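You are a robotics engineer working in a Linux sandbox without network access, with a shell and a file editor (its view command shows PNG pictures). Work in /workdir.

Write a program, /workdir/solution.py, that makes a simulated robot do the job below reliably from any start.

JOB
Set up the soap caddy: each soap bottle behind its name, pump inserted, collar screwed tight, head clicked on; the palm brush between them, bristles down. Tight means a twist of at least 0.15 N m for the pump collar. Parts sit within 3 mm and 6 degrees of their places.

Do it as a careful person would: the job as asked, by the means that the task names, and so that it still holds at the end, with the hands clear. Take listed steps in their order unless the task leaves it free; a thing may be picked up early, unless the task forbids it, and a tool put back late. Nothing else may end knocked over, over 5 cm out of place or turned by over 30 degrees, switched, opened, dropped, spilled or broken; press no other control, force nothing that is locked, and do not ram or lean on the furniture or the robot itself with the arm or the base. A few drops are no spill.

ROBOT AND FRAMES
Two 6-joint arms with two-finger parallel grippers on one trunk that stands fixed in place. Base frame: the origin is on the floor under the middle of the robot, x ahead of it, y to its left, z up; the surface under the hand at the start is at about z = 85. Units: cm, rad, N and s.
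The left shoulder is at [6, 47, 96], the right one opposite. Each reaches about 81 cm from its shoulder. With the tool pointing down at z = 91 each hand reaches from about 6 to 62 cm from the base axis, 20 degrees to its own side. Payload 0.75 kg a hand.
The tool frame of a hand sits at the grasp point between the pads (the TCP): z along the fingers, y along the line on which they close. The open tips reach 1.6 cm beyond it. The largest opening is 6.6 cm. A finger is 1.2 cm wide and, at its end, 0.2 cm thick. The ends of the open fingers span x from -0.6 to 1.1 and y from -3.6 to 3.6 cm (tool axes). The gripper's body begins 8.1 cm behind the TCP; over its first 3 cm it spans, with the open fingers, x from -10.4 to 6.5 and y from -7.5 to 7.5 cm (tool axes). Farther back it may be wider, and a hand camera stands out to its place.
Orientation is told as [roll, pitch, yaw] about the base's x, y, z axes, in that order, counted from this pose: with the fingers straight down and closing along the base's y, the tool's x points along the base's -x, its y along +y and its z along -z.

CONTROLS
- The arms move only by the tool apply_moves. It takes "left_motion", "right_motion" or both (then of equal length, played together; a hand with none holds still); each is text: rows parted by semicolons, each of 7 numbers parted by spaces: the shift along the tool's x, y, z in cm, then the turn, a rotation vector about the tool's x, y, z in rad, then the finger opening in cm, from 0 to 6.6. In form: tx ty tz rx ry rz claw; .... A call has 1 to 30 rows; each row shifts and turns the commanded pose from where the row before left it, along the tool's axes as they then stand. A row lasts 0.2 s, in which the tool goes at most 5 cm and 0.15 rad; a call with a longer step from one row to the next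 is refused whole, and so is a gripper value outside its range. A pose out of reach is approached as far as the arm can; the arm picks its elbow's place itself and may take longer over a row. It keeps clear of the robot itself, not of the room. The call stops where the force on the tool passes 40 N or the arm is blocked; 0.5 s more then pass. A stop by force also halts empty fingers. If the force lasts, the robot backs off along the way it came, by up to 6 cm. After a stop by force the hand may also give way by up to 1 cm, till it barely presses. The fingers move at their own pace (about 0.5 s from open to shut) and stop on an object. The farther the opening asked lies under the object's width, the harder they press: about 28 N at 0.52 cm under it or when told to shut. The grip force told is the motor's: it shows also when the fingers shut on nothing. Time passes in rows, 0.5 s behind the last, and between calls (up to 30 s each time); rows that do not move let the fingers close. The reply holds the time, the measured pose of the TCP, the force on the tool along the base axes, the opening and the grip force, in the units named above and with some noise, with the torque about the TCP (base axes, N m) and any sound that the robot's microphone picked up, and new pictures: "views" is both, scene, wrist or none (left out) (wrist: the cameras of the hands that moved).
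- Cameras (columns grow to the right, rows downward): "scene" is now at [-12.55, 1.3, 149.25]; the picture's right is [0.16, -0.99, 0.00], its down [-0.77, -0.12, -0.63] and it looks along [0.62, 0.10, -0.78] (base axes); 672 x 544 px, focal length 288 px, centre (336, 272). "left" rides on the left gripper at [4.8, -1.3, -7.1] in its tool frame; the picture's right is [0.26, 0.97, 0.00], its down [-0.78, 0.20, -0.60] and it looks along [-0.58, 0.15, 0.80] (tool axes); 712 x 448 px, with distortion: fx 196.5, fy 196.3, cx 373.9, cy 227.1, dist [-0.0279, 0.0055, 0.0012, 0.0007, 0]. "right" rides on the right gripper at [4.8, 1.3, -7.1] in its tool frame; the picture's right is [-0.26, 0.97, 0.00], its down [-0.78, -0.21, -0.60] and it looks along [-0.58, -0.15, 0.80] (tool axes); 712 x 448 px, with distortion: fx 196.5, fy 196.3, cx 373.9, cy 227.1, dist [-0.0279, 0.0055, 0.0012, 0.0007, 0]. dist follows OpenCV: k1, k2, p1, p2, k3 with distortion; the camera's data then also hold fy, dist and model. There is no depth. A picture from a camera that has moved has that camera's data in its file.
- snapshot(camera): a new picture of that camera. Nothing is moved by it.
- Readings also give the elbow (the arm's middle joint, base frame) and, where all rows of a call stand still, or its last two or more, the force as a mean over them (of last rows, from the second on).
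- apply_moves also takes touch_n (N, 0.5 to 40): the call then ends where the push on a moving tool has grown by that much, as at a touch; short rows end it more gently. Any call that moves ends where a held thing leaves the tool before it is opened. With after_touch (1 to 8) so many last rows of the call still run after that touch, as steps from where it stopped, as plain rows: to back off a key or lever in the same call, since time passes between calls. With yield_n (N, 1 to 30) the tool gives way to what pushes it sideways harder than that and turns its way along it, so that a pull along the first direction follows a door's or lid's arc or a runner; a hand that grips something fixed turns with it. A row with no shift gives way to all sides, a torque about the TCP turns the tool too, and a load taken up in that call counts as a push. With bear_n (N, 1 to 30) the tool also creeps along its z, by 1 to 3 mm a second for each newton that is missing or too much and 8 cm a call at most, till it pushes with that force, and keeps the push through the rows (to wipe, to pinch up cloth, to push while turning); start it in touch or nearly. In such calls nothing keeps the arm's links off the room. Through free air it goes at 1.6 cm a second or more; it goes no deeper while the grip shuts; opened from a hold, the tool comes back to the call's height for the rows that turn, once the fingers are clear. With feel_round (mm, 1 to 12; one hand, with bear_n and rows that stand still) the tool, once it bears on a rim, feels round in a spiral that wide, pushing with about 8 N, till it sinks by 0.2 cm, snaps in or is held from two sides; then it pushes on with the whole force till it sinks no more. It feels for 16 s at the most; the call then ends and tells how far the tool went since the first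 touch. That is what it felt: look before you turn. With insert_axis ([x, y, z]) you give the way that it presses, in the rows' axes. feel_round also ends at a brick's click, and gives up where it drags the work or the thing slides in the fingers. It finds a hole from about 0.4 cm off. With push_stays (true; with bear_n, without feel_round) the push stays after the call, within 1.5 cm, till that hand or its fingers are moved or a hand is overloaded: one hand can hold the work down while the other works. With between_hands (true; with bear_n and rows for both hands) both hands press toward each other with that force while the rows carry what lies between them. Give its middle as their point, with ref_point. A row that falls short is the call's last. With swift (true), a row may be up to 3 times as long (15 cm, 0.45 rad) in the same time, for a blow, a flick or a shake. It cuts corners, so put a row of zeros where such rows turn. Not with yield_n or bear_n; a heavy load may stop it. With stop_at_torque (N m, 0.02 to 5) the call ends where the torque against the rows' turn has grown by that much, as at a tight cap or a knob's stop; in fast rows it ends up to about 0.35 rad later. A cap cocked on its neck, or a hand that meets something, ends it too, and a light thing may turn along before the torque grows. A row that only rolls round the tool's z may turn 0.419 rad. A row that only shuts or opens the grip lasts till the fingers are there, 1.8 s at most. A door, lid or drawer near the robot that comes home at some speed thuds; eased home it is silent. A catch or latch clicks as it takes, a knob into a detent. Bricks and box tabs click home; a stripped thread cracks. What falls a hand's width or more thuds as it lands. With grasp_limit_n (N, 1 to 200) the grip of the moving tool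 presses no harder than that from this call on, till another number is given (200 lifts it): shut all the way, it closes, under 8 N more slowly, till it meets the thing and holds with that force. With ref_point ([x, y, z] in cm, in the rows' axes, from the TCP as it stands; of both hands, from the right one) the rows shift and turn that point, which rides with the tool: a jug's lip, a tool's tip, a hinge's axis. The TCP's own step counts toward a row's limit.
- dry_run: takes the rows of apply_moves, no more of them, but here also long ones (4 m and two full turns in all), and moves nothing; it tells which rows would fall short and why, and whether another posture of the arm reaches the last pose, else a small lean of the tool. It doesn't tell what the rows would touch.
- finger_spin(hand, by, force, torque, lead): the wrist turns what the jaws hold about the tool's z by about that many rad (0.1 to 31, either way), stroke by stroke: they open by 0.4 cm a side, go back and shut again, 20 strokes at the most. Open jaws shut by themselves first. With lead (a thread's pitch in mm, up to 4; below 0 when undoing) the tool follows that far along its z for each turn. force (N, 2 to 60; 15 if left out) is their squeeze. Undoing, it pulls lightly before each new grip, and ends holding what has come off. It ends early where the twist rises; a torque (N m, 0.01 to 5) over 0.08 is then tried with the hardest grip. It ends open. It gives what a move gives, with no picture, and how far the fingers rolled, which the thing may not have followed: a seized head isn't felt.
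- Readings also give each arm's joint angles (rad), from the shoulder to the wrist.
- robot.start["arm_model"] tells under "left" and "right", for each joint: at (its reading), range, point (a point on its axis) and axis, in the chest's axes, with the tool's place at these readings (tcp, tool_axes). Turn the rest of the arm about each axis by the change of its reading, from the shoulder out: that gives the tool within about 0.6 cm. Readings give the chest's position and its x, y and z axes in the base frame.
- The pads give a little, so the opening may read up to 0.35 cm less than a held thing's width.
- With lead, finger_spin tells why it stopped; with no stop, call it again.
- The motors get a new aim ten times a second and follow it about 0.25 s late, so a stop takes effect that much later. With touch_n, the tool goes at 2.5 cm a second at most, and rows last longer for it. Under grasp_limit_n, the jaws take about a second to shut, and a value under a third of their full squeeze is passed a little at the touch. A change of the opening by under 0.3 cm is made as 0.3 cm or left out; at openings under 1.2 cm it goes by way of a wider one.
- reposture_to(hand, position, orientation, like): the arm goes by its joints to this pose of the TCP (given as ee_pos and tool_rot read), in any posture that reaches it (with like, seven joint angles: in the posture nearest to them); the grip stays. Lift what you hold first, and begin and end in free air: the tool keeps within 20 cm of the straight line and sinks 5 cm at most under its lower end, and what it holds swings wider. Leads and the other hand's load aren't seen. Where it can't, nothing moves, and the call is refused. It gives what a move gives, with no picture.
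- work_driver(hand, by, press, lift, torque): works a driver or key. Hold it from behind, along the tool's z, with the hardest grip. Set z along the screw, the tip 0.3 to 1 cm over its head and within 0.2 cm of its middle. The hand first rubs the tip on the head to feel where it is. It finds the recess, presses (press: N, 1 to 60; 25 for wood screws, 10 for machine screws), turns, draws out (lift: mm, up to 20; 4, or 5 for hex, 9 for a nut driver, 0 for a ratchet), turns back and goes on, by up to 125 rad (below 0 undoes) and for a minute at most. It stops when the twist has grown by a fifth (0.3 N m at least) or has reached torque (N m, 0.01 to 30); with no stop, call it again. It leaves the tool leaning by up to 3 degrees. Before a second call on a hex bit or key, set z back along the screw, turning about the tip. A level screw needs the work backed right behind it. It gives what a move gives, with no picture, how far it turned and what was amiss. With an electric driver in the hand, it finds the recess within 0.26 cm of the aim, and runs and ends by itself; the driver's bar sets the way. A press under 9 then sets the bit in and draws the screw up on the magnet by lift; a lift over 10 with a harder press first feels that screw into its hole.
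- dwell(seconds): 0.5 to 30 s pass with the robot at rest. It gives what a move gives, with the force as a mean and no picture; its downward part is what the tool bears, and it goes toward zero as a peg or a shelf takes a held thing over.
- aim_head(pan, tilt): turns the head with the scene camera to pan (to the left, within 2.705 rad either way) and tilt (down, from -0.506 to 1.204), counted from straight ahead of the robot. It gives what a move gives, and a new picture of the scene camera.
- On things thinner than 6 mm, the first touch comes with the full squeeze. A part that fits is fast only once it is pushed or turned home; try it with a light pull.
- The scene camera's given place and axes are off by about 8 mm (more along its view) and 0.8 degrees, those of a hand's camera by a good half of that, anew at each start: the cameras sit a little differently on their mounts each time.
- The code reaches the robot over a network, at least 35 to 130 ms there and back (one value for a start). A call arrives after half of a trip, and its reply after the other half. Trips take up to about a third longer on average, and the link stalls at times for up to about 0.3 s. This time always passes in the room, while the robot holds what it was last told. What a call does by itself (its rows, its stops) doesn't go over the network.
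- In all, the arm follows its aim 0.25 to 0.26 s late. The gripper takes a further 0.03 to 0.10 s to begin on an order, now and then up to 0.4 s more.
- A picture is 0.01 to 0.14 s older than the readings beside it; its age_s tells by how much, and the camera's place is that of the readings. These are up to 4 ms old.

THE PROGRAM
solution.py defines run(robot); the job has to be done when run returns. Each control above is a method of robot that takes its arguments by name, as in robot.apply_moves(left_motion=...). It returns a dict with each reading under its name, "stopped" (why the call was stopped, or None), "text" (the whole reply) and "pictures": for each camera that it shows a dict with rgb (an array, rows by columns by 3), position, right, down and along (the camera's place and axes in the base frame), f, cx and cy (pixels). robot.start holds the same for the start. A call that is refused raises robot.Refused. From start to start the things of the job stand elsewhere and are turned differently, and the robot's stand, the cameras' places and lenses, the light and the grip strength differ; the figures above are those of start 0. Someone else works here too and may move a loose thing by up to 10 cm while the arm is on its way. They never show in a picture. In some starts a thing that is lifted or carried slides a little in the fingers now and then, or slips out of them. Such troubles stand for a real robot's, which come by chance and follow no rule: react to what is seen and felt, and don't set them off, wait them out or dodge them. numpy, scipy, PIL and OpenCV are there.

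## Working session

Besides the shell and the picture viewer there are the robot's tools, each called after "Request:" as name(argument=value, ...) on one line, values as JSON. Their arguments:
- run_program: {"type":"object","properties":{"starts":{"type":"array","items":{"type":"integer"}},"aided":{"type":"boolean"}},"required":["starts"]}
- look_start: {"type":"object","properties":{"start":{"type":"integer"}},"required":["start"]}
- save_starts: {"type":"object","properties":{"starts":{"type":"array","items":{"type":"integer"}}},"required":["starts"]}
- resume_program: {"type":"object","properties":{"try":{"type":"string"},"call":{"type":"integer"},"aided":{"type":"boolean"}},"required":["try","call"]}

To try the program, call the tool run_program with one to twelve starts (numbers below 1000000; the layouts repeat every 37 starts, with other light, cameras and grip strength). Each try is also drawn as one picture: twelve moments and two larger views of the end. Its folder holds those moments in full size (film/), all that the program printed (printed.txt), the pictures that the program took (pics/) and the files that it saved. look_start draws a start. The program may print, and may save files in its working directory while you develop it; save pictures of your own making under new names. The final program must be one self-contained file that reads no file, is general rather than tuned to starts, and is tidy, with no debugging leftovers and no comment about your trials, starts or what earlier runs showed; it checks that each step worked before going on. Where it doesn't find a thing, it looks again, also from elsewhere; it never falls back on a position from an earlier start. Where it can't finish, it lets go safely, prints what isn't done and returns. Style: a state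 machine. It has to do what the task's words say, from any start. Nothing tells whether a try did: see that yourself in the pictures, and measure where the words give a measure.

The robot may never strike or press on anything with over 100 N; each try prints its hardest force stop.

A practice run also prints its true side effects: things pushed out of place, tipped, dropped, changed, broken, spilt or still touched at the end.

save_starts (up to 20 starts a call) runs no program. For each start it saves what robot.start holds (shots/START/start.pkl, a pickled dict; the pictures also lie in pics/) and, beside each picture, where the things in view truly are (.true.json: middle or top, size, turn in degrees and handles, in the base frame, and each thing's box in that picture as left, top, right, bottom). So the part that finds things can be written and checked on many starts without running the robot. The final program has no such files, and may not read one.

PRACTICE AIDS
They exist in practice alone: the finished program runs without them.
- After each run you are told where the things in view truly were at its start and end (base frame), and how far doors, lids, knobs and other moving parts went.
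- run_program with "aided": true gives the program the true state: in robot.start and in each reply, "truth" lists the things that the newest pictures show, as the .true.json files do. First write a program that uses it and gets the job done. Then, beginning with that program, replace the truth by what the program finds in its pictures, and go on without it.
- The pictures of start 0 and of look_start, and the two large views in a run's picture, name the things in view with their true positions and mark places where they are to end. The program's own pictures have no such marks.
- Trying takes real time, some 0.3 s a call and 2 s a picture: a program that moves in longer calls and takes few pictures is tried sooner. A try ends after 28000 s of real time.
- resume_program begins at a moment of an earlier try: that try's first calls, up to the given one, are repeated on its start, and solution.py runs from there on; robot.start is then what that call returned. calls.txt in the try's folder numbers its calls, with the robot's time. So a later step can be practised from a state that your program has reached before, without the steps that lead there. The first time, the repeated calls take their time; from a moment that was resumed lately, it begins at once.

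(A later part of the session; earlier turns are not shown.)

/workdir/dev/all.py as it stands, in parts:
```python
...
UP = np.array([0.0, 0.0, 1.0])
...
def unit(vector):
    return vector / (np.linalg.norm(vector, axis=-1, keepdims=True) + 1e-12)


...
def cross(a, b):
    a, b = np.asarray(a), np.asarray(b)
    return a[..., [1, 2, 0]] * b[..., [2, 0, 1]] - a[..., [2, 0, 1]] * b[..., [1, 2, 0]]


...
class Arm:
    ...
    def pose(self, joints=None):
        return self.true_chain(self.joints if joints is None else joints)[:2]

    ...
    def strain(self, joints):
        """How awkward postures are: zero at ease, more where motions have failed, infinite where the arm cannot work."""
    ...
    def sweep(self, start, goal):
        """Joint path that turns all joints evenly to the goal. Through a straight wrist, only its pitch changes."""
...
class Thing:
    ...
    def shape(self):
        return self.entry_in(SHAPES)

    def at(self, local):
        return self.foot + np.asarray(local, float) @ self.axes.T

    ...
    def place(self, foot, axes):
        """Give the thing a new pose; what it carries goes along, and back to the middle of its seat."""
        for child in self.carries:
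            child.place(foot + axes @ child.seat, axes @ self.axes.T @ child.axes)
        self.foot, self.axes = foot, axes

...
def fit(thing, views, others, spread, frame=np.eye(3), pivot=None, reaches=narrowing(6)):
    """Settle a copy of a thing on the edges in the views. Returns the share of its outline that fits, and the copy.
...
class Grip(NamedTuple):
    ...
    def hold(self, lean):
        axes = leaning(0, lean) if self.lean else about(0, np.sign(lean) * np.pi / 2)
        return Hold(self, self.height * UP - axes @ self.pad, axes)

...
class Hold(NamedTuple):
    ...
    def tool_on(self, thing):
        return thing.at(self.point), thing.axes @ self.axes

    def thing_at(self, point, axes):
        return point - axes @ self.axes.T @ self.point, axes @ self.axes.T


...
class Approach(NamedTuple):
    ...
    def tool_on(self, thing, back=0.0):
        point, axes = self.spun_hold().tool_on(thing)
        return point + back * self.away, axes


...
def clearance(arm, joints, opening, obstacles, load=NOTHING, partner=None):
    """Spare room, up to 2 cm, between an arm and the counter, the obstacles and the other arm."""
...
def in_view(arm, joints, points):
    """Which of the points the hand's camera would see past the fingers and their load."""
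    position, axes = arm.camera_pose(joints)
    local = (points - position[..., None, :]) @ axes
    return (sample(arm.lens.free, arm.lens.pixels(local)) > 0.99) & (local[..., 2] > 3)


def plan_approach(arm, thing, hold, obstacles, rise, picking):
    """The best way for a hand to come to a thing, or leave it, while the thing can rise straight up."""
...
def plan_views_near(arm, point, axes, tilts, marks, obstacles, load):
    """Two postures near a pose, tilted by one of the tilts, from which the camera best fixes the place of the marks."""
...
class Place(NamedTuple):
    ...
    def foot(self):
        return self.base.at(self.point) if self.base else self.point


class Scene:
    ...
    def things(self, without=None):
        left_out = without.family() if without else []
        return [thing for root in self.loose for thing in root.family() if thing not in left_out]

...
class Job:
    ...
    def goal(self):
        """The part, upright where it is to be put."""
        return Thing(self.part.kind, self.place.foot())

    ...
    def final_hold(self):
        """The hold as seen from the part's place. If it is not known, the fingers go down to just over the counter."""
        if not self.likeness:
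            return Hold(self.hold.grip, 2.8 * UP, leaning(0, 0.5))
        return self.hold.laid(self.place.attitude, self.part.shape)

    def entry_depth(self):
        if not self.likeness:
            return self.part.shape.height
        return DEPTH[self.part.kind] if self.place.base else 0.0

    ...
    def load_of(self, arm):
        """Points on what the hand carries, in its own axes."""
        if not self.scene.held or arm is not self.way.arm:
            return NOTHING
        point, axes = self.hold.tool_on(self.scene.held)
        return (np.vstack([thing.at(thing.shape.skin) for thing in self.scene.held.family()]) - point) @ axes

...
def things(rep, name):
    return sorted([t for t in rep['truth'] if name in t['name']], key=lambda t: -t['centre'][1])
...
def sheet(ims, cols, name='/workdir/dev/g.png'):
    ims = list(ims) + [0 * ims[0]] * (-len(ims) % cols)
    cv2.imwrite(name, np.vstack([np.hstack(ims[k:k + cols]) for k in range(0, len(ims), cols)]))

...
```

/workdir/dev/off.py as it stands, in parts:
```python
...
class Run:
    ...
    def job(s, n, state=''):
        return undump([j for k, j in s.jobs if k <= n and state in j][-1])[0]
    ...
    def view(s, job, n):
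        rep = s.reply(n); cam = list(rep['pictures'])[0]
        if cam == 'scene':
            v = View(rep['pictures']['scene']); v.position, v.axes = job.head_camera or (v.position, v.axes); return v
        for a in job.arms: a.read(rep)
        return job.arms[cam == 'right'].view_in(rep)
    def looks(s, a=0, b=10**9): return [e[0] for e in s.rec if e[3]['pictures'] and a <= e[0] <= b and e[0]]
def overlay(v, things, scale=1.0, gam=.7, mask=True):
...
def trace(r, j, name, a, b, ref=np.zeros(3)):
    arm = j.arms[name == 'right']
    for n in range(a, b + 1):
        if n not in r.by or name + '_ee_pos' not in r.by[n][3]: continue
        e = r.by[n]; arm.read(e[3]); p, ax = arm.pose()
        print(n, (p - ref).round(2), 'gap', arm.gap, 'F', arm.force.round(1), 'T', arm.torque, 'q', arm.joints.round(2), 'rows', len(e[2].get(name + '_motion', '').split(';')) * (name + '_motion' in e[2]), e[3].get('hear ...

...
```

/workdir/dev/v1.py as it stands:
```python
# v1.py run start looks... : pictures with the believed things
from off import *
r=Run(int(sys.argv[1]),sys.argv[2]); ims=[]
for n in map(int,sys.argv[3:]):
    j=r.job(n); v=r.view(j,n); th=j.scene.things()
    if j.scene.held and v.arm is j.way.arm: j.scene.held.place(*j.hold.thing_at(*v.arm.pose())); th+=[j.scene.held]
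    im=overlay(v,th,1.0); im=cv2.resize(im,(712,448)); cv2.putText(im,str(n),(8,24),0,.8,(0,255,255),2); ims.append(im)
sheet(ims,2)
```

```bash
cd /workdir; for s in 48 51; do echo == $s; awk '/INDUCED/{f=1} f' runs/031_start$s/log.txt | cut -c1-190 | grep -v "stock\|CHOOSE\|RECOVER\|SURVEY" | head -48; done
```

```text
== 48
  INDUCED DROP insert [ 46.8 -16.8 109.8] 0.0
  SETBACK the held thing left the tool (test) ['carry:1977', 'watch:1691', 'go:1614', 'travel:402', 'new:2329', 'follow:394', 'send:361', '_c:2391']
  [91] grip right 2.5 2.51
[94] SEEK seat the insert of the dish bottle t=None cpu=19
  [102] identify insert 4 [ 46. -18.  85.] 12.0 0.34 [39.5 -6.7 88.3] tilt 99
  [110] identify insert 4 [39. -7. 87.] 2.5 0.21 [40.1 -4.6 88.2] tilt 95
  [119] identify insert 4 [54. 61. 85.] 12.0 0.31 [54.4 66.  85.4] tilt 88
  [127] identify insert 4 [54. 66. 84.] 2.5 0.36 [54.4 66.4 85.4] tilt 88
  [135] identify insert 4 [45.  6. 85.] 12.0 0.66 [55.4  4.1 86.4] tilt 82
  [144] identify insert 4 [55.  4. 85.] 2.5 0.67 [55.4  4.1 86.5] tilt 84
[144] PLAN seat the insert of the dish bottle t=445.5 cpu=191
[144] PICK seat the insert of the dish bottle t=445.5 cpu=192
  [146] locate True 1 insert:2.3,-4.5,18.3 t82
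  [148] locate True 2 insert:3.4,-4.6,17.0 t82
  [151] locate True 3 insert:3.4,-4.6,17.0 t82
  [153] grip left 0 0.99
[155] CARRY seat the insert of the dish bottle t=483.6 cpu=193
  SETBACK the seat cannot be seen from nearby ['carry:1977', 'watch:1690', 'plan_views_near:1137']
[156] CARRY seat the insert of the dish bottle t=None cpu=194
  SETBACK the seat cannot be seen from nearby ['carry:1977', 'watch:1690', 'plan_views_near:1137']
[157] CARRY seat the insert of the dish bottle t=None cpu=194
  SETBACK the seat cannot be seen from nearby ['carry:1977', 'watch:1690', 'plan_views_near:1137']
[158] CARRY seat the insert of the dish bottle t=None cpu=195
  SETBACK the seat cannot be seen from nearby ['carry:1977', 'watch:1690', 'plan_views_near:1137']
[159] CARRY seat the insert of the dish bottle t=None cpu=195
  SETBACK the seat cannot be seen from nearby ['carry:1977', 'watch:1690', 'plan_views_near:1137']
[160] CARRY seat the insert of the dish bottle t=None cpu=196
  SETBACK the seat cannot be seen from nearby ['carry:1977', 'watch:1690', 'plan_views_near:1137']
[161] CARRY seat the insert of the dish bottle t=None cpu=197
  SETBACK the seat cannot be seen from nearby ['carry:1977', 'watch:1690', 'plan_views_near:1137']
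[162] CARRY seat the insert of the dish bottle t=None cpu=197
  SETBACK the seat cannot be seen from nearby ['carry:1977', 'watch:1690', 'plan_views_near:1137']
[163] CARRY seat the insert of the dish bottle t=None cpu=198
  SETBACK the seat cannot be seen from nearby ['carry:1977', 'watch:1690', 'plan_views_near:1137']
[164] CARRY seat the insert of the dish bottle t=None cpu=198
  SETBACK the seat cannot be seen from nearby ['carry:1977', 'watch:1690', 'plan_views_near:1137']
[165] CARRY seat the insert of the dish bottle t=None cpu=199
  SETBACK the seat cannot be seen from nearby ['carry:1977', 'watch:1690', 'plan_views_near:1137']
[166] CARRY seat the insert of the dish bottle t=None cpu=199
  SETBACK the seat cannot be seen from nearby ['carry:1977', 'watch:1690', 'plan_views_near:1137']
[166] FINISH seat the insert of the dish bottle t=None cpu=199
[166] SEAT seat the insert of the dish bottle t=None cpu=200
  [169] hold 0.97 True insert:4.6,-2.8,17.1 t85 tilt 86.3
  [173] lower -0.27 xy [-0.139 -0.04 ] F [-2.   1.2 14.6]
[173] LET_GO seat the insert of the dish bottle t=503.3 cpu=200
  [175] grip left 2.6 2.56
end [177] t=513.5 cpu=200
== 51
  INDUCED DROP insert [ 47.5 -15.3 111. ] 0.0
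  SETBACK the held thing left the tool (test) ['carry:1977', 'watch:1691', 'go:1614', 'travel:402', 'new:2329', 'follow:394', 'send:361', '_c:2391']
  [100] grip left 2.5 2.5
[105] SEEK seat the insert of the dish bottle t=None cpu=26
  [114] identify insert 4 [ 48. -16.  85.] 12.0 0.43 [ 48.1 -15.7  94.5] tilt 39
  [123] identify insert 4 [ 48. -16.  94.] 2.5 0.39 [ 48.  -15.6  94.5] tilt 37
  [134] identify insert 4 [63. 61. 85.] 12.0 0.35 [63.4 66.1 85.3] tilt 88
  [143] identify insert 4 [63. 66. 84.] 2.5 0.33 [63.4 67.1 85.3] tilt 88
  [151] identify insert 4 [33. 26. 85.] 12.0 0.18 [21.2 33.6 85.9] tilt 96
  [160] identify insert 4 [58.  8. 85.] 12.0 0.19 [60.7  3.6 88.6] tilt 81
  [169] identify insert 4 [54. 20. 85.] 12.0 0.13 [51.2  7.9 90.3] tilt 107
  [179] identify insert 4 [38.  0. 85.] 12.0 0.2 [35.6 10.6 85.6] tilt 82
  [189] identify insert 4 [38. 20. 85.] 12.0 0.18 [31.5 10.1 87.6] tilt 67
  [198] identify insert 4 [ 38. -20.  85.] 12.0 0.38 [ 48.1 -15.8  94.7] tilt 39
  [207] identify insert 4 [ 48. -16.  94.] 2.5 0.41 [ 48.1 -15.6  94.5] tilt 38
[207] PLAN seat the insert of the dish bottle t=759.0 cpu=381
[207] PICK seat the insert of the dish bottle t=759.0 cpu=382
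  [212] locate True 1 insert:5.5,0.9,9.9 t39
  [214] locate True 2 insert:1.2,1.2,8.8 t39
  [217] locate True 3 insert:1.1,1.2,8.7 t39
  [221] grip left 0 0.97
[223] CARRY seat the insert of the dish bottle t=813.1 cpu=383
  [227] hold 0.94 True insert:1.3,1.2,0.7 tilt 0.7
  [227] locate True 1 caddy:0.9,1.8,0.5 y1 dish bottle:0.8,1.9,0.5
  [229] hold 0.94 True insert:0.6,1.4,0.8 tilt 0.6
  [229] locate True 2 caddy:0.8,1.8,0.6 y1 dish bottle:0.6,1.7,0.8
[229] GAUGE seat the insert of the dish bottle t=821.7 cpu=383
  [233] gauge insert:-0.2,1.7,1.3 tilt 1.1
[233] CARRY seat the insert of the dish bottle t=830.3 cpu=385
  [235] hold 0.94 True insert:0.4,0.9,0.7 tilt 0.8
  [235] locate True 1 caddy:0.5,2.3,0.6 y1 dish bottle:0.6,2.3,0.5
  [237] hold 0.94 True insert:-0.3,1.8,0.8 tilt 0.7
  [237] locate True 2 caddy:0.4,2.4,0.6 y1 dish bottle:0.1,2.1,0.9
[237] SEAT seat the insert of the dish bottle t=836.9 cpu=386
  [239] hold 0.94 True insert:0.2,1.0,1.3 tilt 0.4
  [239] refine dish bottle:-0.0,1.8,0.9
  [256] lower 0.03 xy [ 0.104 -0.357] F [0.3 0.1 5.5]
[256] LET_GO seat the insert of the dish bottle t=861.4 cpu=386
  [258] grip left 2.6 2.65
  [261] inspect [ 0.64 -0.12] insert:1.0,0.8,0.9
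[263] PLAN seat the collar of the dish bottle t=None cpu=389
[263] SEEK seat the collar of the dish bottle t=None cpu=389
  [271] identify collar 4 [52.  8. 85.] 12.0 0.85 [40.6  8.9 86. ] tilt 1
  [280] identify collar 4 [41.  9. 85.] 2.5 0.87 [40.6  8.8 86. ] tilt 0
Traceback (most recent call last):
  File "solution.py", line 2369, in run
    try: job.run(first) if first else job.run()
                                      ~~~~~~~^^
```

```bash
cd /workdir; python3 - <<'E'
import sys; sys.path.insert(0,'dev')
from off import *
r=Run(31,48); j=r.job(155,'CARRY'); arm=j.way.arm; part=j.part; depth=j.entry_depth()
print(arm.name,'hold',j.hold.point.round(2),j.hold.axes.round(2), j.way.cost)
way = plan_approach(arm, j.goal(), j.final_hold(), j.scene.things(), depth + 1.5, False); print(way.cost,way.spin)
point, axes = way.tool_on(j.goal()); point=point+(depth+2)*UP; print(point,axes.round(2), arm.postures(point,axes).round(2))
thing=j.place.base; skin=thing.shape.skin; marks = thing.at(skin[(skin[:, 2] > thing.shape.height - 3.4)])
tilts=(0,.33,.66,1.0,-.33)
ahead = unit(cross(axes[:, 1], UP)); frame = np.array([ahead, cross(UP, ahead), UP]); print(frame.round(2))
grid = np.array(list(product((3, 0, -4, -8, -13), (-7, -3.5, 0, 3.5, 7), (0, 3, 7, 11), tilts)))
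tilted = Rotation.from_rotvec(grid[:, 3:] * frame[1]).as_matrix() @ axes
postures = arm.postures(point + grid[:, :3] @ frame, tilted)
shares = in_view(arm, postures, marks).mean(-1); st=arm.strain(postures); cl=clearance(arm, postures, arm.gap, j.scene.things(), j.load_of(arm))
for t in tilts:
    m=grid[:,3]==t; print(t,(st[m]<4).sum(),(shares[m]>.3).sum(),(cl[m]>.8).sum(),((st<4)&(shares>.3)&(cl>.8)&m).sum(), shares[m].max())
E
python3 dev/v1.py 31 48 148 151 154 169
```

```text
left hold [-0.91  0.05 10.53] [[ 0.46  0.01  0.89]
 [ 0.03  1.   -0.02]
 [-0.89  0.03  0.46]] 7.010875403146565
2.0342101713565706 -0.3490658503988659
[ 44.015   6.151 109.9  ] [[ 0.44  0.35  0.83]
 [-0.13  0.94 -0.32]
 [-0.89  0.03  0.46]] [ 1.01  0.44  1.86  0.54 -1.31 -0.45]
[[ 0.94 -0.35  0.  ]
 [ 0.35  0.94 -0.  ]
 [ 0.    0.    1.  ]]
0 100 0 100 0 0.0
0.33 100 0 100 0 0.0
0.66 100 3 100 3 0.7833333333333333
1.0 100 29 100 29 1.0
-0.33 86 0 97 0 0.0
```

View /workdir/dev/g.png

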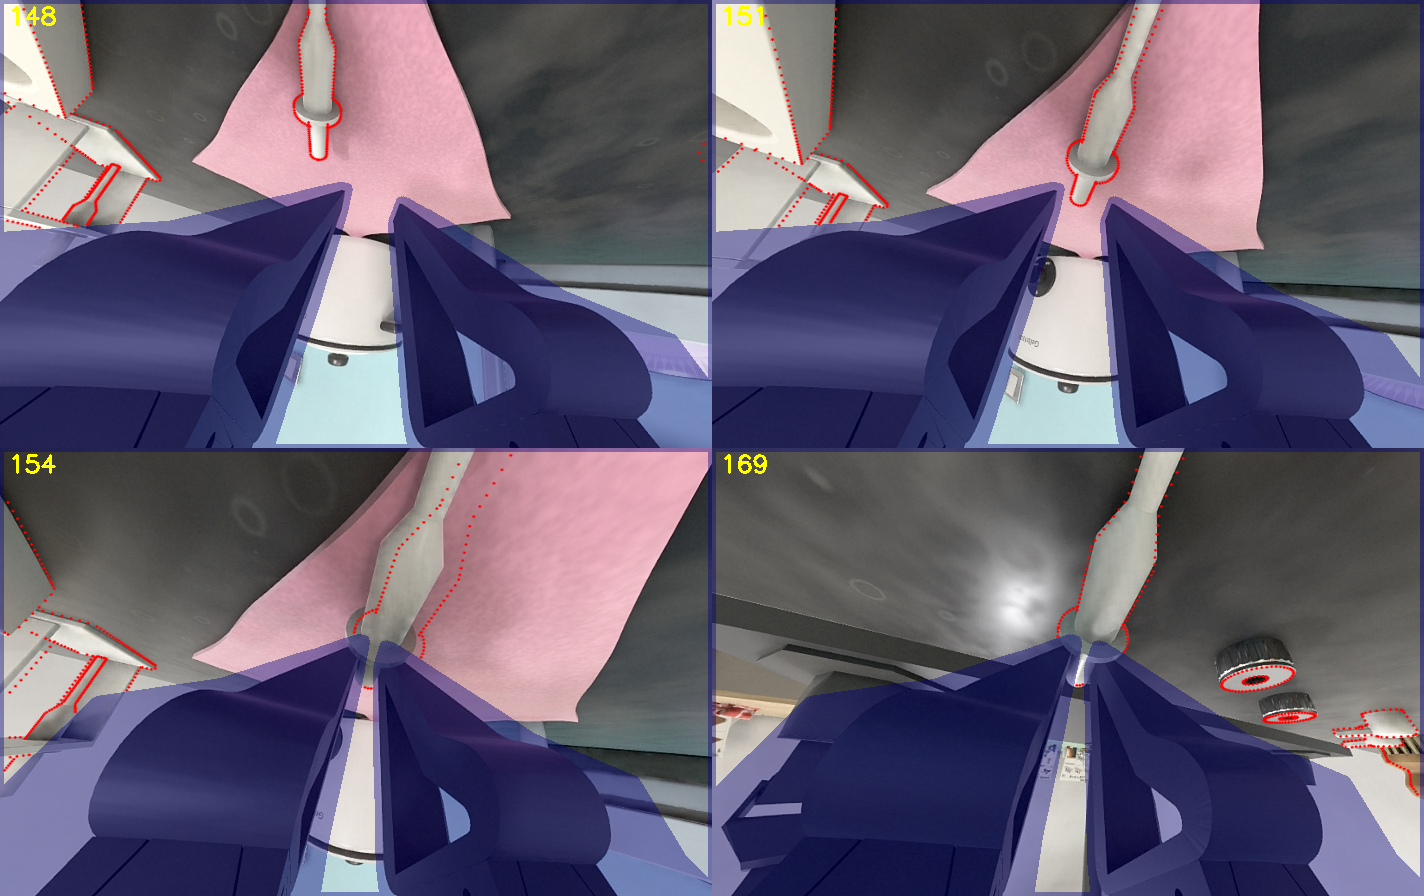

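```bash
cd /workdir; for s in 42; do echo == $s; awk '/INDUCED/{f=1} f' runs/031_start$s/log.txt | cut -c1-170 | grep -v "stock\|CHOOSE\|RECOVER\|SURVEY\|grip \|follow" | head -75; done
```

```text
== 42
  INDUCED DROP insert [ 47.   -2.9 109.7] 0.0
[105] SEEK seat the insert of the hand bottle t=None cpu=23
  [116] identify insert 4 [46. -4. 85.] 12.0 0.18 [54.6  1.9 88.9] tilt 79
  [125] identify insert 4 [64. -4. 85.] 12.0 0.62 [67.6 -4.  86.4] tilt 83
  [133] identify insert 4 [68. -4. 85.] 2.5 0.64 [67.6 -4.1 86.4] tilt 83
[133] PLAN seat the insert of the hand bottle t=349.8 cpu=129
[133] PICK seat the insert of the hand bottle t=349.8 cpu=131
  [135] locate True 1 insert:-3.1,4.0,13.1 t84
  [137] locate True 2 insert:-3.3,3.9,13.1 t84
  [140] locate True 3 insert:-3.4,3.8,13.1 t84
[144] CARRY seat the insert of the hand bottle t=385.1 cpu=132
[144] SEAT seat the insert of the hand bottle t=385.1 cpu=132
  SETBACK the insert has slid far in the fingers ['seat:2022', 'look:1658', 'new:2329', 'check_hold:1681']
[147] CARRY seat the insert of the hand bottle t=None cpu=133
[147] SEAT seat the insert of the hand bottle t=None cpu=133
  [149] hold 0.96 False insert:-4.4,1.4,12.7 t68 tilt 66.5
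  [171] lower -0.43 xy [0.604 0.145] F [-0.3 -1.3  2.7]
[171] LET_GO seat the insert of the hand bottle t=425.7 cpu=133
[176] SEEK seat the insert of the hand bottle t=None cpu=134
  [186] identify insert 4 [36.  6. 85.] 12.0 0.88 [36.1  5.9 86. ] tilt 84
  [195] identify insert 4 [36.  6. 85.] 2.5 0.87 [36.1  5.9 86. ] tilt 84
[195] PLAN seat the insert of the hand bottle t=523.9 cpu=195
[195] PICK seat the insert of the hand bottle t=523.9 cpu=196
  [197] locate True 1 insert:-2.1,2.1,15.0 t84
  [200] locate True 2 insert:-2.2,1.8,14.7 t84
[204] CARRY seat the insert of the hand bottle t=553.5 cpu=196
  [206] hold 0.96 True insert:-2.3,2.1,8.4 t38 tilt 37.5
  [206] locate True 1 caddy:-2.5,3.6,0.0 y1 hand bottle:-2.8,3.5,0.0
  [208] hold 0.96 True insert:-3.3,2.2,8.6 t38 tilt 37.9
  [208] locate True 2 caddy:-3.5,4.3,1.0 y1 hand bottle:-4.1,3.7,1.1
[208] GAUGE seat the insert of the hand bottle t=560.5 cpu=197
  [212] gauge insert:-3.6,2.8,9.4 t38 tilt 38.6
[212] CARRY seat the insert of the hand bottle t=572.2 cpu=199
  [214] hold 0.96 True insert:-2.4,2.6,8.9 t38 tilt 38.0
  [214] locate True 1 caddy:-3.5,4.2,0.9 y1 hand bottle:-4.1,3.6,0.9
  [216] hold 0.96 True insert:-3.6,2.9,8.9 t37 tilt 37.9
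  [216] locate True 2 caddy:-3.4,4.3,0.7 y1 hand bottle:-3.5,3.5,0.3
[216] SEAT seat the insert of the hand bottle t=579.0 cpu=199
  [220] hold 0.96 True insert:-3.3,3.0,0.2 t2 tilt 3.1
  [220] refine hand bottle:-3.5,3.5,0.3
  [238] lower -0.11 xy [ 0.031 -0.191] F [0.3 1.5 7.1]
[238] LET_GO seat the insert of the hand bottle t=610.3 cpu=200
  [243] inspect [ 0.69 -0.1 ] insert:-3.6,5.5,0.3
[247] PLAN seat the collar of the hand bottle t=None cpu=201
[247] PICK seat the collar of the hand bottle t=None cpu=201
  [249] locate True 1 collar:-3.6,3.1,0.7
  [251] locate True 2 collar:-3.5,2.3,-0.4
  [254] locate True 3 collar:-3.5,2.3,-0.4
[260] CARRY seat the collar of the hand bottle t=640.6 cpu=202
  [262] hold 3.3 True collar:-2.4,3.4,-0.2 tilt 0.5
  [262] locate True 1 caddy:-3.2,3.8,0.6 y1 hand bottle:-3.8,3.7,0.1 insert:-3.4,2.8,-0.2
  [264] hold 3.3 True collar:-3.1,3.5,-0.5 tilt 0.4
  [264] locate True 2 caddy:-3.0,3.4,0.2 y1 hand bottle:-3.6,3.8,-0.1 insert:-3.0,2.9,-0.8
[264] SEAT seat the collar of the hand bottle t=647.5 cpu=203
  [266] hold 3.3 True collar:-2.4,3.2,-0.3 tilt 0.1
  [266] refine insert:-2.8,2.8,-0.8
  [279] lower 0.29 xy [ 0.55  -0.045] F [ 0.  -0.6 10.6]
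[279] LET_GO seat the collar of the hand bottle t=666.0 cpu=203
  [284] inspect [ 0.55 -0.05] collar:-2.8,0.8,-0.8
[286] BRACE tighten the collar of the hand bottle t=None cpu=204
  [290] locate True 1 caddy:-3.3,2.4,0.2 y0 hand bottle:-3.7,2.2,0.2
  [297] refine hand bottle:-1.5,2.7,-0.8
  [297] refine insert:-2.2,3.2,-0.8
[297] SCREW tighten the collar of the hand bottle t=695.3 cpu=205
[372] PLAN seat the dish bottle t=None cpu=206
[372] PICK seat the dish bottle t=None cpu=206
  [374] locate True 1 dish bottle:-4.4,2.8,0.1
  [376] locate True 2 dish bottle:-4.5,3.1,0.2
  [379] locate True 3 dish bottle:-4.4,3.0,0.3
[384] CARRY seat the dish bottle t=864.0 cpu=207
  [386] hold 5.02 True dish bottle:-2.2,2.7,10.5 t18 tilt 18.2
  [386] locate True 1 caddy:-2.4,3.6,0.2 y0
  [388] hold 5.02 True dish bottle:-1.8,2.9,-0.1 tilt 0.6
  [388] locate True 2 caddy:-2.2,2.7,-0.8 y-0
[388] SEAT seat the dish bottle t=872.5 cpu=207
```

```bash
cd /workdir; python3 - <<'E'
import sys; sys.path.insert(0,'dev')
from off import *
r=Run(31,42); print(r.looks(140,150))
j=r.job(144,'SEAT'); ims=[]
for n in r.looks(141,149):
    v=r.view(j,n); h=j.likeness; h.place(*j.hold.thing_at(*v.arm.pose())); print(n,len(h.trace[0]),fit(h,[v],(),np.zeros(6),reaches=(2,))[0]); ims.append(overlay(v,[h]))
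sheet(ims,2)
E
grep -n "SETBACK" runs/031_start{42,55,50,46,49,53,54}/log.txt | cut -c1-230 | grep -v "(test)"
```

```text
[140, 143, 146, 147, 149]
143 2 0.08
146 2 0.08
runs/031_start42/log.txt:77:  SETBACK the insert has slid far in the fingers ['seat:2022', 'look:1658', 'new:2329', 'check_hold:1681']
runs/031_start42/log.txt:236:  SETBACK there is no clear route ['carry:1977', 'watch:1691', 'go:1614', 'plan_route:1120']
runs/031_start42/log.txt:241:  SETBACK there is no clear route ['carry:1977', 'watch:1691', 'go:1614', 'plan_route:1120']
runs/031_start42/log.txt:246:  SETBACK there is no clear route ['carry:1977', 'watch:1691', 'go:1614', 'plan_route:1120']
runs/031_start42/log.txt:251:  SETBACK there is no clear route ['carry:1977', 'watch:1691', 'go:1614', 'plan_route:1120']
runs/031_start42/log.txt:256:  SETBACK there is no clear route ['carry:1977', 'watch:1691', 'go:1614', 'plan_route:1120']
runs/031_start55/log.txt:212:  SETBACK there is no clear route ['carry:1977', 'watch:1691', 'go:1614', 'plan_route:1120']
runs/031_start55/log.txt:217:  SETBACK there is no clear route ['carry:1977', 'watch:1691', 'go:1614', 'plan_route:1120']
runs/031_start55/log.txt:222:  SETBACK there is no clear route ['carry:1977', 'watch:1691', 'go:1614', 'plan_route:1120']
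runs/031_start55/log.txt:227:  SETBACK there is no clear route ['carry:1977', 'watch:1691', 'go:1614', 'plan_route:1120']
runs/031_start50/log.txt:52:  SETBACK stopped in row 3 (left hand): the held thing left the tool; the commanded pose is now the measured one ['seat:2020', 'go:1614', 'travel:401', 'new:2329', 'follow:394', 'send:361', '_c:2394', '
runs/031_start50/log.txt:55:  SETBACK the arm cannot follow a straight line here ['recover:2178', 'free_hand:2170', 'back_away:1625', 'line:298']
runs/031_start53/log.txt:136:  SETBACK no collar is in sight ['_s:2399', 'seek:1896']
runs/031_start54/log.txt:54:  SETBACK stopped in row 9 (left hand): the held thing left the tool; the commanded pose is now the measured one ['pick:1917', '_tu:2383', 'take_up:1967', 'new:2329', 'follow:394', 'send:361', '_c:2394'Traceback (most recent call last):
  File "<stdin>", line 6, in <module>
AttributeError: 'NoneType' object has no attribute 'pose'
```

View /workdir/dev/g.png

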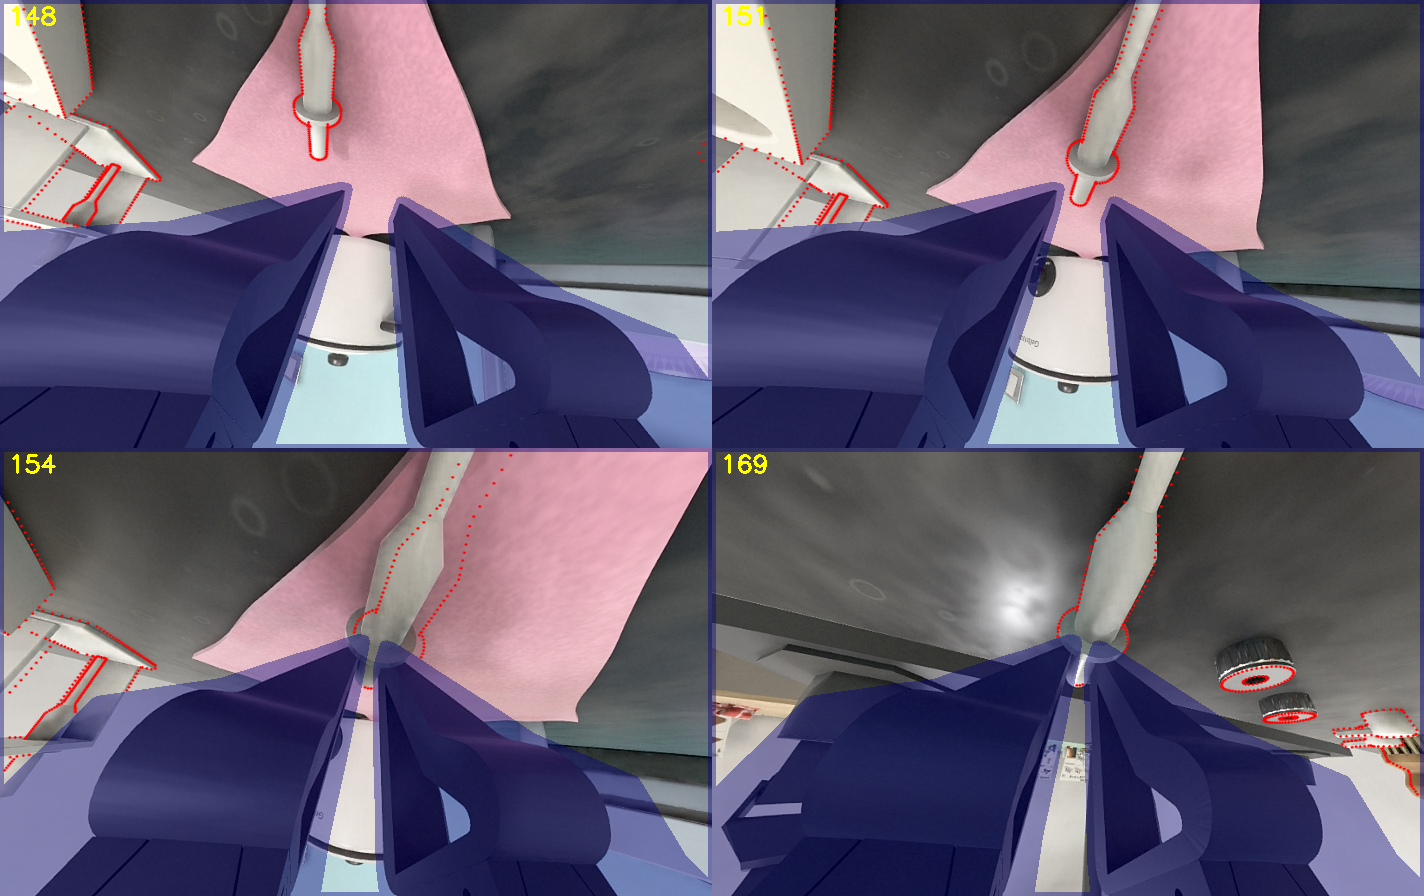

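```bash
cd /workdir; sed -n 225,238p runs/031_start42/log.txt | cut -c1-150 | grep -v stock; sed -n 205,213p runs/031_start55/log.txt | cut -c1-150 | grep -v stock; cat dev/y3.py
```

```text
[427] SEEK seat the insert of the dish bottle t=None cpu=211
  [437] identify insert 4 [48.  1. 85.] 12.0 0.38 [ 47.3 -10.7  87.5] tilt 68
  [448] identify insert 4 [ 47. -11.  86.] 2.5 0.79 [ 47.5 -13.1  86. ] tilt 83
[448] CHOOSE seat the insert of the dish bottle t=1029.7 cpu=268
[448] PLAN seat the insert of the dish bottle t=1029.7 cpu=268
[448] PICK seat the insert of the dish bottle t=1029.7 cpu=269
  [450] locate True 1 insert:-2.0,2.0,14.9 t84
  [452] locate True 2 insert:-2.1,1.7,15.5 t84
  [455] locate True 3 insert:-2.1,1.8,15.2 t84
  [457] grip right 0 0.96
[459] CARRY seat the insert of the dish bottle t=1062.3 cpu=270
  SETBACK there is no clear route ['carry:1977', 'watch:1691', 'go:1614', 'plan_route:1120']
[459] RECOVER seat the insert of the dish bottle t=1062.3 cpu=271
[459] SURVEY seat the insert of the dish bottle t=1062.3 cpu=271
[355] CHOOSE seat the insert of the hand bottle t=674.4 cpu=151
[355] PLAN seat the insert of the hand bottle t=674.4 cpu=151
[355] PICK seat the insert of the hand bottle t=674.4 cpu=152
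  [358] locate True 1 insert:3.9,-1.0,18.3 t84
  [361] locate True 2 insert:4.0,-1.4,16.8 t84
  [364] grip right 0 0.96
[366] CARRY seat the insert of the hand bottle t=724.3 cpu=153
  SETBACK there is no clear route ['carry:1977', 'watch:1691', 'go:1614', 'plan_route:1120']
[366] RECOVER seat the insert of the hand bottle t=724.3 cpu=153
from off import *
def why(run,s,n,upto):
    r=Run(run,s); j=r.job(n,'CARRY'); arm=j.way.arm; part=j.part
    print(s,n,arm.name,part.kind,'at',arm.pose()[0].round(1),'goal',j.goal().foot.round(1),'joints',arm.joints.round(2))
    way=plan_approach(arm,j.goal(),j.final_hold(),j.scene.things(),j.entry_depth()+1.5,False); j.way=way
    point,axes=way.tool_on(j.goal()); thing=j.place.base; skin=thing.shape.skin
    marks=thing.at(skin[(skin[:,2]>thing.shape.height-3.4)|thing.fallen])
    ps=plan_views_near(arm,point+(j.entry_depth()+2)*UP,axes,(0,.33,.66),marks,j.scene.things(),j.load_of(arm))
    for p in ps:
        print('  view',arm.pose(p)[0].round(1),p.round(2),'room',clearance(arm,p,arm.opening,j.scene.things(),j.load_of(arm)), clearance(arm,p,arm.gap,j.scene.things(),j.load_of(arm)))
        try: path=plan_route(arm,p,j.scene.things(),j.load_of(arm)); print('   ok',len(path))
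        except Setback as e: print('   ',e)
        path=arm.sweep(arm.joints,p); print('   direct',clearance(arm,path,arm.gap,j.scene.things(),j.load_of(arm)).round(1), arm.pose(path)[0].round(0).tolist())
        arm.joints=p
why(30,7,665,0); why(30,4,691,0)
```

```bash
cd /workdir; sed -i 's/^why(30.*/for a in sys.argv[1:]: why(*map(int,a.split(",")),0)/' dev/y3.py; python3 dev/y3.py 31,42,459 31,55,366
```

```text
42 459 right insert at [ 43.3 -14.8  90.4] goal [52.  -0.8 88.8] joints [ 0.82  0.45  1.49 -0.32  1.06  0.45]
  view [ 56.1  -3.1 112.9] [ 0.89  0.49  1.32  1.12 -0.6   2.01] room 1.9999999999999998 1.9999999999999998
    there is no clear route
   direct [ 1.2  2.   2.   2.   2.   1.5  0.8  0.  -0.7 -1.4 -2.  -2.6 -2.7 -2.  -1.4 -0.9 -0.4 -0.2  0.2  1.9  2.   2.   2.   2.   2.   2.   2.   2.   2.   2.   2.   2.   2.
  2.   2. ] [[43.0, -13.0, 90.0], [43.0, -12.0, 91.0], [43.0, -11.0, 91.0], [43.0, -9.0, 91.0], [43.0, -8.0, 92.0], [43.0, -7.0, 92.0], [43.0, -5.0, 93.0], [43.0, -4.0, 93.0], [44.0, -3.0, 94.0], [44.0, -2.0, 95.0], [44.0, -1.0, 95.0], [44.0, -0.0, 96.0], [45.0, 1.0, 97.0], [45.0, 2.0, 98.0], [45.0, 2.0, 99.0], [46.0, 3.0, 100.0], [46.0, 3.0, 101.0], [47.0, 4.0, 102.0], [47.0, 4.0, 103.0], [48.0, 4.0, 104.0], [50.0, 4.0, 105.0], [51.0, 3.0, 106.0], [52.0, 3.0, 108.0], [52.0, 2.0, 109.0], [53.0, 2.0, 110.0], [53.0, 2.0, 110.0], [54.0, 1.0, 111.0], [54.0, 1.0, 111.0], [54.0, 0.0, 112.0], [55.0, -0.0, 112.0], [55.0, -1.0, 112.0], [55.0, -1.0, 113.0], [56.0, -2.0, 113.0], [56.0, -2.0, 113.0], [56.0, -3.0, 113.0]]
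55 366 right insert at [49.7 -6.2 89.7] goal [53.6  5.3 88.8] joints [ 0.91  0.87  0.81 -0.45  1.34 -2.16]
  view [ 54.7  -2.9 110.7] [ 0.76  0.69  0.53 -0.04  1.17  0.08] room 1.9999999999999998 1.9999999999999998
    there is no clear route
   direct [0.4 0.5 0.6 0.7 0.6 0.5 0.4 0.3 0.3 0.1 0.3 0.4 0.6 0.6 0.6 0.4 0.1 0.4 0.9 1.3 1.9 2.  2.  2.  2. ] [[50.0, -6.0, 90.0], [50.0, -6.0, 91.0], [50.0, -5.0, 92.0], [51.0, -5.0, 92.0], [51.0, -5.0, 93.0], [51.0, -5.0, 94.0], [51.0, -5.0, 95.0], [52.0, -4.0, 95.0], [52.0, -4.0, 96.0], [52.0, -4.0, 97.0], [52.0, -4.0, 98.0], [53.0, -4.0, 99.0], [53.0, -4.0, 99.0], [53.0, -4.0, 100.0], [53.0, -3.0, 101.0], [53.0, -3.0, 102.0], [54.0, -3.0, 103.0], [54.0, -3.0, 104.0], [54.0, -3.0, 105.0], [54.0, -3.0, 106.0], [54.0, -3.0, 107.0], [54.0, -3.0, 108.0], [54.0, -3.0, 109.0], [55.0, -3.0, 110.0], [55.0, -3.0, 111.0]]
  view [ 45.7   7.8 110.7] [ 1.04  0.54  0.96 -0.48  0.63  0.58] room 1.9999999999999998 1.9999999999999998
   ok 5
   direct [2. 2. 2. 2. 2.] [[54.0, -1.0, 111.0], [52.0, 1.0, 111.0], [51.0, 3.0, 111.0], [48.0, 6.0, 111.0], [46.0, 8.0, 111.0]]
```

```bash
cd /workdir; cat > dev/y7.py <<'E'
from off import *
run,s,n=map(int,sys.argv[1:4])
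r=Run(run,s); j=r.job(n,'CARRY'); arm=j.way.arm; part=j.part
way=plan_approach(arm,j.goal(),j.final_hold(),j.scene.things(),j.entry_depth()+1.5,False); j.way=way
point,axes=way.tool_on(j.goal()); thing=j.place.base; skin=thing.shape.skin
marks=thing.at(skin[(skin[:,2]>thing.shape.height-3.4)|thing.fallen])
goal=plan_views_near(arm,point+(j.entry_depth()+2)*UP,axes,(0,.33,.66),marks,j.scene.things(),j.load_of(arm))[0]
load=j.load_of(arm); obstacles=j.scene.things()
print('start room',clearance(arm,arm.joints,arm.gap,obstacles,load), 'axes z',arm.pose()[1][:,2].round(2), 'load', (arm.pose()[0]+load@arm.pose()[1].T).mean(0).round(1))
point,axes=arm.pose(); inward = unit((arm.shoulder - point) * [1, 1, 0])
for up,back in ((5, 0), (10, 0), (6, 7), (16, 0), (13, 10), (22, 14)):
    p=arm.postures(point+up*UP+back*inward,axes,arm.joints); path=np.vstack([arm.sweep(arm.joints,p),arm.sweep(p,goal)])
    print(up,back,p.round(2),arm.strain(p),clearance(arm,path,arm.gap,obstacles,load).round(1).tolist())
print([(t.kind,t.foot.round(0)) for t in obstacles])
E
python3 dev/y7.py 31 42 459;  python3 dev/y7.py 31 55 366
```

```text
start room 0.3836714170874674 axes z [ 0.25 -0.06 -0.97] load [ 46.6 -13.5  89.1]
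5 0 [ 0.82  0.4   1.4  -0.3   1.2   0.41] 0.0 [0.3, 0.4, 1.3, 2.0, 2.0, 2.0, 1.9, 1.1, 0.4, -0.1, -0.3, -0.6, -1.1, -0.9, -0.7, -0.4, -0.0, 0.4, 0.9, 1.2, 1.5, 1.8, 2.0, 2.0, 2.0, 2.0, 2.0, 2.0, 2.0, 2.0, 2.0, 2.0, 2.0, 2.0, 2.0, 2.0, 2.0]
10 0 [ 0.82  0.37  1.27 -0.29  1.35  0.37] 0.0 [0.3, 0.6, 2.0, 2.0, 2.0, 2.0, 2.0, 2.0, 2.0, 2.0, 1.7, 1.6, 1.7, 1.8, 1.9, 2.0, 2.0, 2.0, 2.0, 2.0, 2.0, 2.0, 2.0, 2.0, 2.0, 2.0, 2.0, 2.0, 2.0, 2.0, 2.0, 2.0, 2.0, 2.0, 2.0, 2.0, 2.0, 2.0, 2.0]
6 7 [ 0.84  0.17  1.71 -0.31  1.13  0.45] 0.0 [-0.1, 0.9, 2.0, 2.0, 1.9, 1.7, 2.0, 2.0, 2.0, 2.0, 2.0, 2.0, 2.0, 2.0, 1.8, 1.2, 0.6, 0.1, -0.1, 0.1, 0.2, 0.4, 0.5, 2.0, 2.0, 2.0, 2.0, 2.0, 2.0, 2.0, 2.0, 2.0, 2.0, 2.0, 2.0, 2.0, 2.0, 2.0, 2.0]
16 0 [ 0.82  0.38  1.06 -0.29  1.55  0.33] 0.0 [0.3, 0.6, 2.0, 2.0, 2.0, 2.0, 2.0, 2.0, 2.0, 2.0, 2.0, 2.0, 2.0, 2.0, 2.0, 2.0, 2.0, 2.0, 2.0, 2.0, 2.0, 2.0, 2.0, 2.0, 2.0, 2.0, 2.0, 2.0, 2.0, 2.0, 2.0, 2.0, 2.0, 2.0, 2.0, 2.0, 2.0, 2.0, 2.0, 2.0, 2.0, 2.0]
13 10 [ 0.85  0.02  1.66 -0.3   1.32  0.41] 0.0 [-0.2, -0.2, 2.0, 2.0, 2.0, 2.0, 2.0, 2.0, 2.0, 2.0, 2.0, 2.0, 2.0, 2.0, 2.0, 2.0, 2.0, 2.0, 2.0, 2.0, 2.0, 2.0, 2.0, 2.0, 2.0, 2.0, 2.0, 2.0, 2.0, 2.0, 2.0, 2.0, 2.0, 2.0, 2.0, 2.0, 2.0, 2.0, 2.0, 2.0, 2.0]
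22 14 [ 0.87 -0.1   1.5  -0.29  1.6   0.36] 0.0 [0.1, -0.2, 2.0, 2.0, 2.0, 2.0, 2.0, 2.0, 2.0, 2.0, 2.0, 2.0, 2.0, 2.0, 2.0, 2.0, 2.0, 2.0, 2.0, 2.0, 2.0, 2.0, 2.0, 2.0, 2.0, 2.0, 2.0, 2.0, 2.0, 2.0, 2.0, 2.0, 2.0, 2.0, 2.0, 2.0, 2.0, 2.0, 2.0, 2.0, 2.0, 2.0, 2.0, 2.0]
[('caddy', array([52.,  7., 85.])), ('hand bottle', array([52., 14., 86.])), ('insert', array([52., 14., 89.])), ('collar', array([52., 14., 96.])), ('dish bottle', array([52., -1., 86.])), ('stand', array([ 52., -18.,  85.])), ('brush', array([ 38., -22.,  85.])), ('head', array([40., -8., 85.])), ('head', array([44., 15., 85.])), ('scrubber', array([64., 29., 85.]))]
start room 0.3919566993990648 axes z [ 0.39 -0.18 -0.9 ] load [54.  -6.5 88.7]
5 0 [ 0.91  0.86  0.66 -0.44  1.48 -2.23] 1.0856714623906765 [0.4, 0.4, 0.4, 0.5, 0.8, 1.0, 1.1, 1.3, 1.6, 1.9, 2.0, 2.0, 2.0, 2.0, 2.0, 2.0, 1.9, 1.7, 1.7, 1.9, 2.0, 2.0, 2.0, 2.0, 2.0, 2.0, 2.0]
10 0 [ 0.91  0.99  0.23 -0.45  1.75 -2.35] inf [0.8, 0.9, 1.7, 2.0, 2.0, 2.0, 2.0, 2.0, 2.0, 2.0, 2.0, 2.0, 2.0, 2.0, 2.0, 2.0, 2.0, 2.0, 2.0, 2.0, 2.0, 2.0, 2.0, 2.0, 2.0, 2.0, 2.0, 2.0, 2.0, 2.0]
6 7 [ 0.93  0.52  1.23 -0.46  1.28 -2.11] 0.0 [-0.3, -0.3, -0.6, -0.5, -0.0, 0.4, 0.8, 1.1, 1.4, 1.6, 1.8, 1.9, 1.9, 1.8, 1.8, 1.7, 1.7, 1.8, 1.8, 1.9, 2.0, 2.0, 2.0, 2.0, 2.0, 2.0, 2.0, 2.0]
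16 0 [ 0.91  0.92  0.2  -0.46  1.85 -2.4 ] inf [0.5, 0.6, 2.0, 2.0, 2.0, 2.0, 2.0, 2.0, 2.0, 2.0, 2.0, 2.0, 2.0, 2.0, 2.0, 2.0, 2.0, 2.0, 2.0, 2.0, 2.0, 2.0, 2.0, 2.0, 2.0, 2.0, 2.0, 2.0, 2.0, 2.0, 2.0]
13 10 [ 0.94  0.38  1.22 -0.45  1.42 -2.16] 0.0 [-0.2, -0.6, 1.4, 2.0, 2.0, 2.0, 2.0, 2.0, 2.0, 2.0, 2.0, 2.0, 2.0, 2.0, 2.0, 2.0, 2.0, 2.0, 2.0, 2.0, 2.0, 2.0, 2.0, 2.0, 2.0, 2.0, 2.0, 2.0, 2.0, 2.0]
22 14 [ 0.96  0.26  1.11 -0.45  1.64 -2.25] 0.0 [0.2, -0.3, 2.0, 2.0, 2.0, 2.0, 2.0, 2.0, 2.0, 2.0, 2.0, 2.0, 2.0, 2.0, 2.0, 2.0, 2.0, 2.0, 2.0, 2.0, 2.0, 2.0, 2.0, 2.0, 2.0, 2.0, 2.0, 2.0, 2.0, 2.0, 2.0, 2.0, 2.0]
[('caddy', array([54., 13., 85.])), ('dish bottle', array([54., 20., 86.])), ('insert', array([54., 20., 89.])), ('collar', array([54., 20., 96.])), ('hand bottle', array([54.,  5., 86.])), ('stand', array([ 53., -14.,  85.])), ('brush', array([ 44., -13.,  85.])), ('collar', array([44., 30., 85.])), ('head', array([46., -2., 85.])), ('head', array([45., 10., 85.])), ('scrubber', array([70., 33., 85.]))]
```

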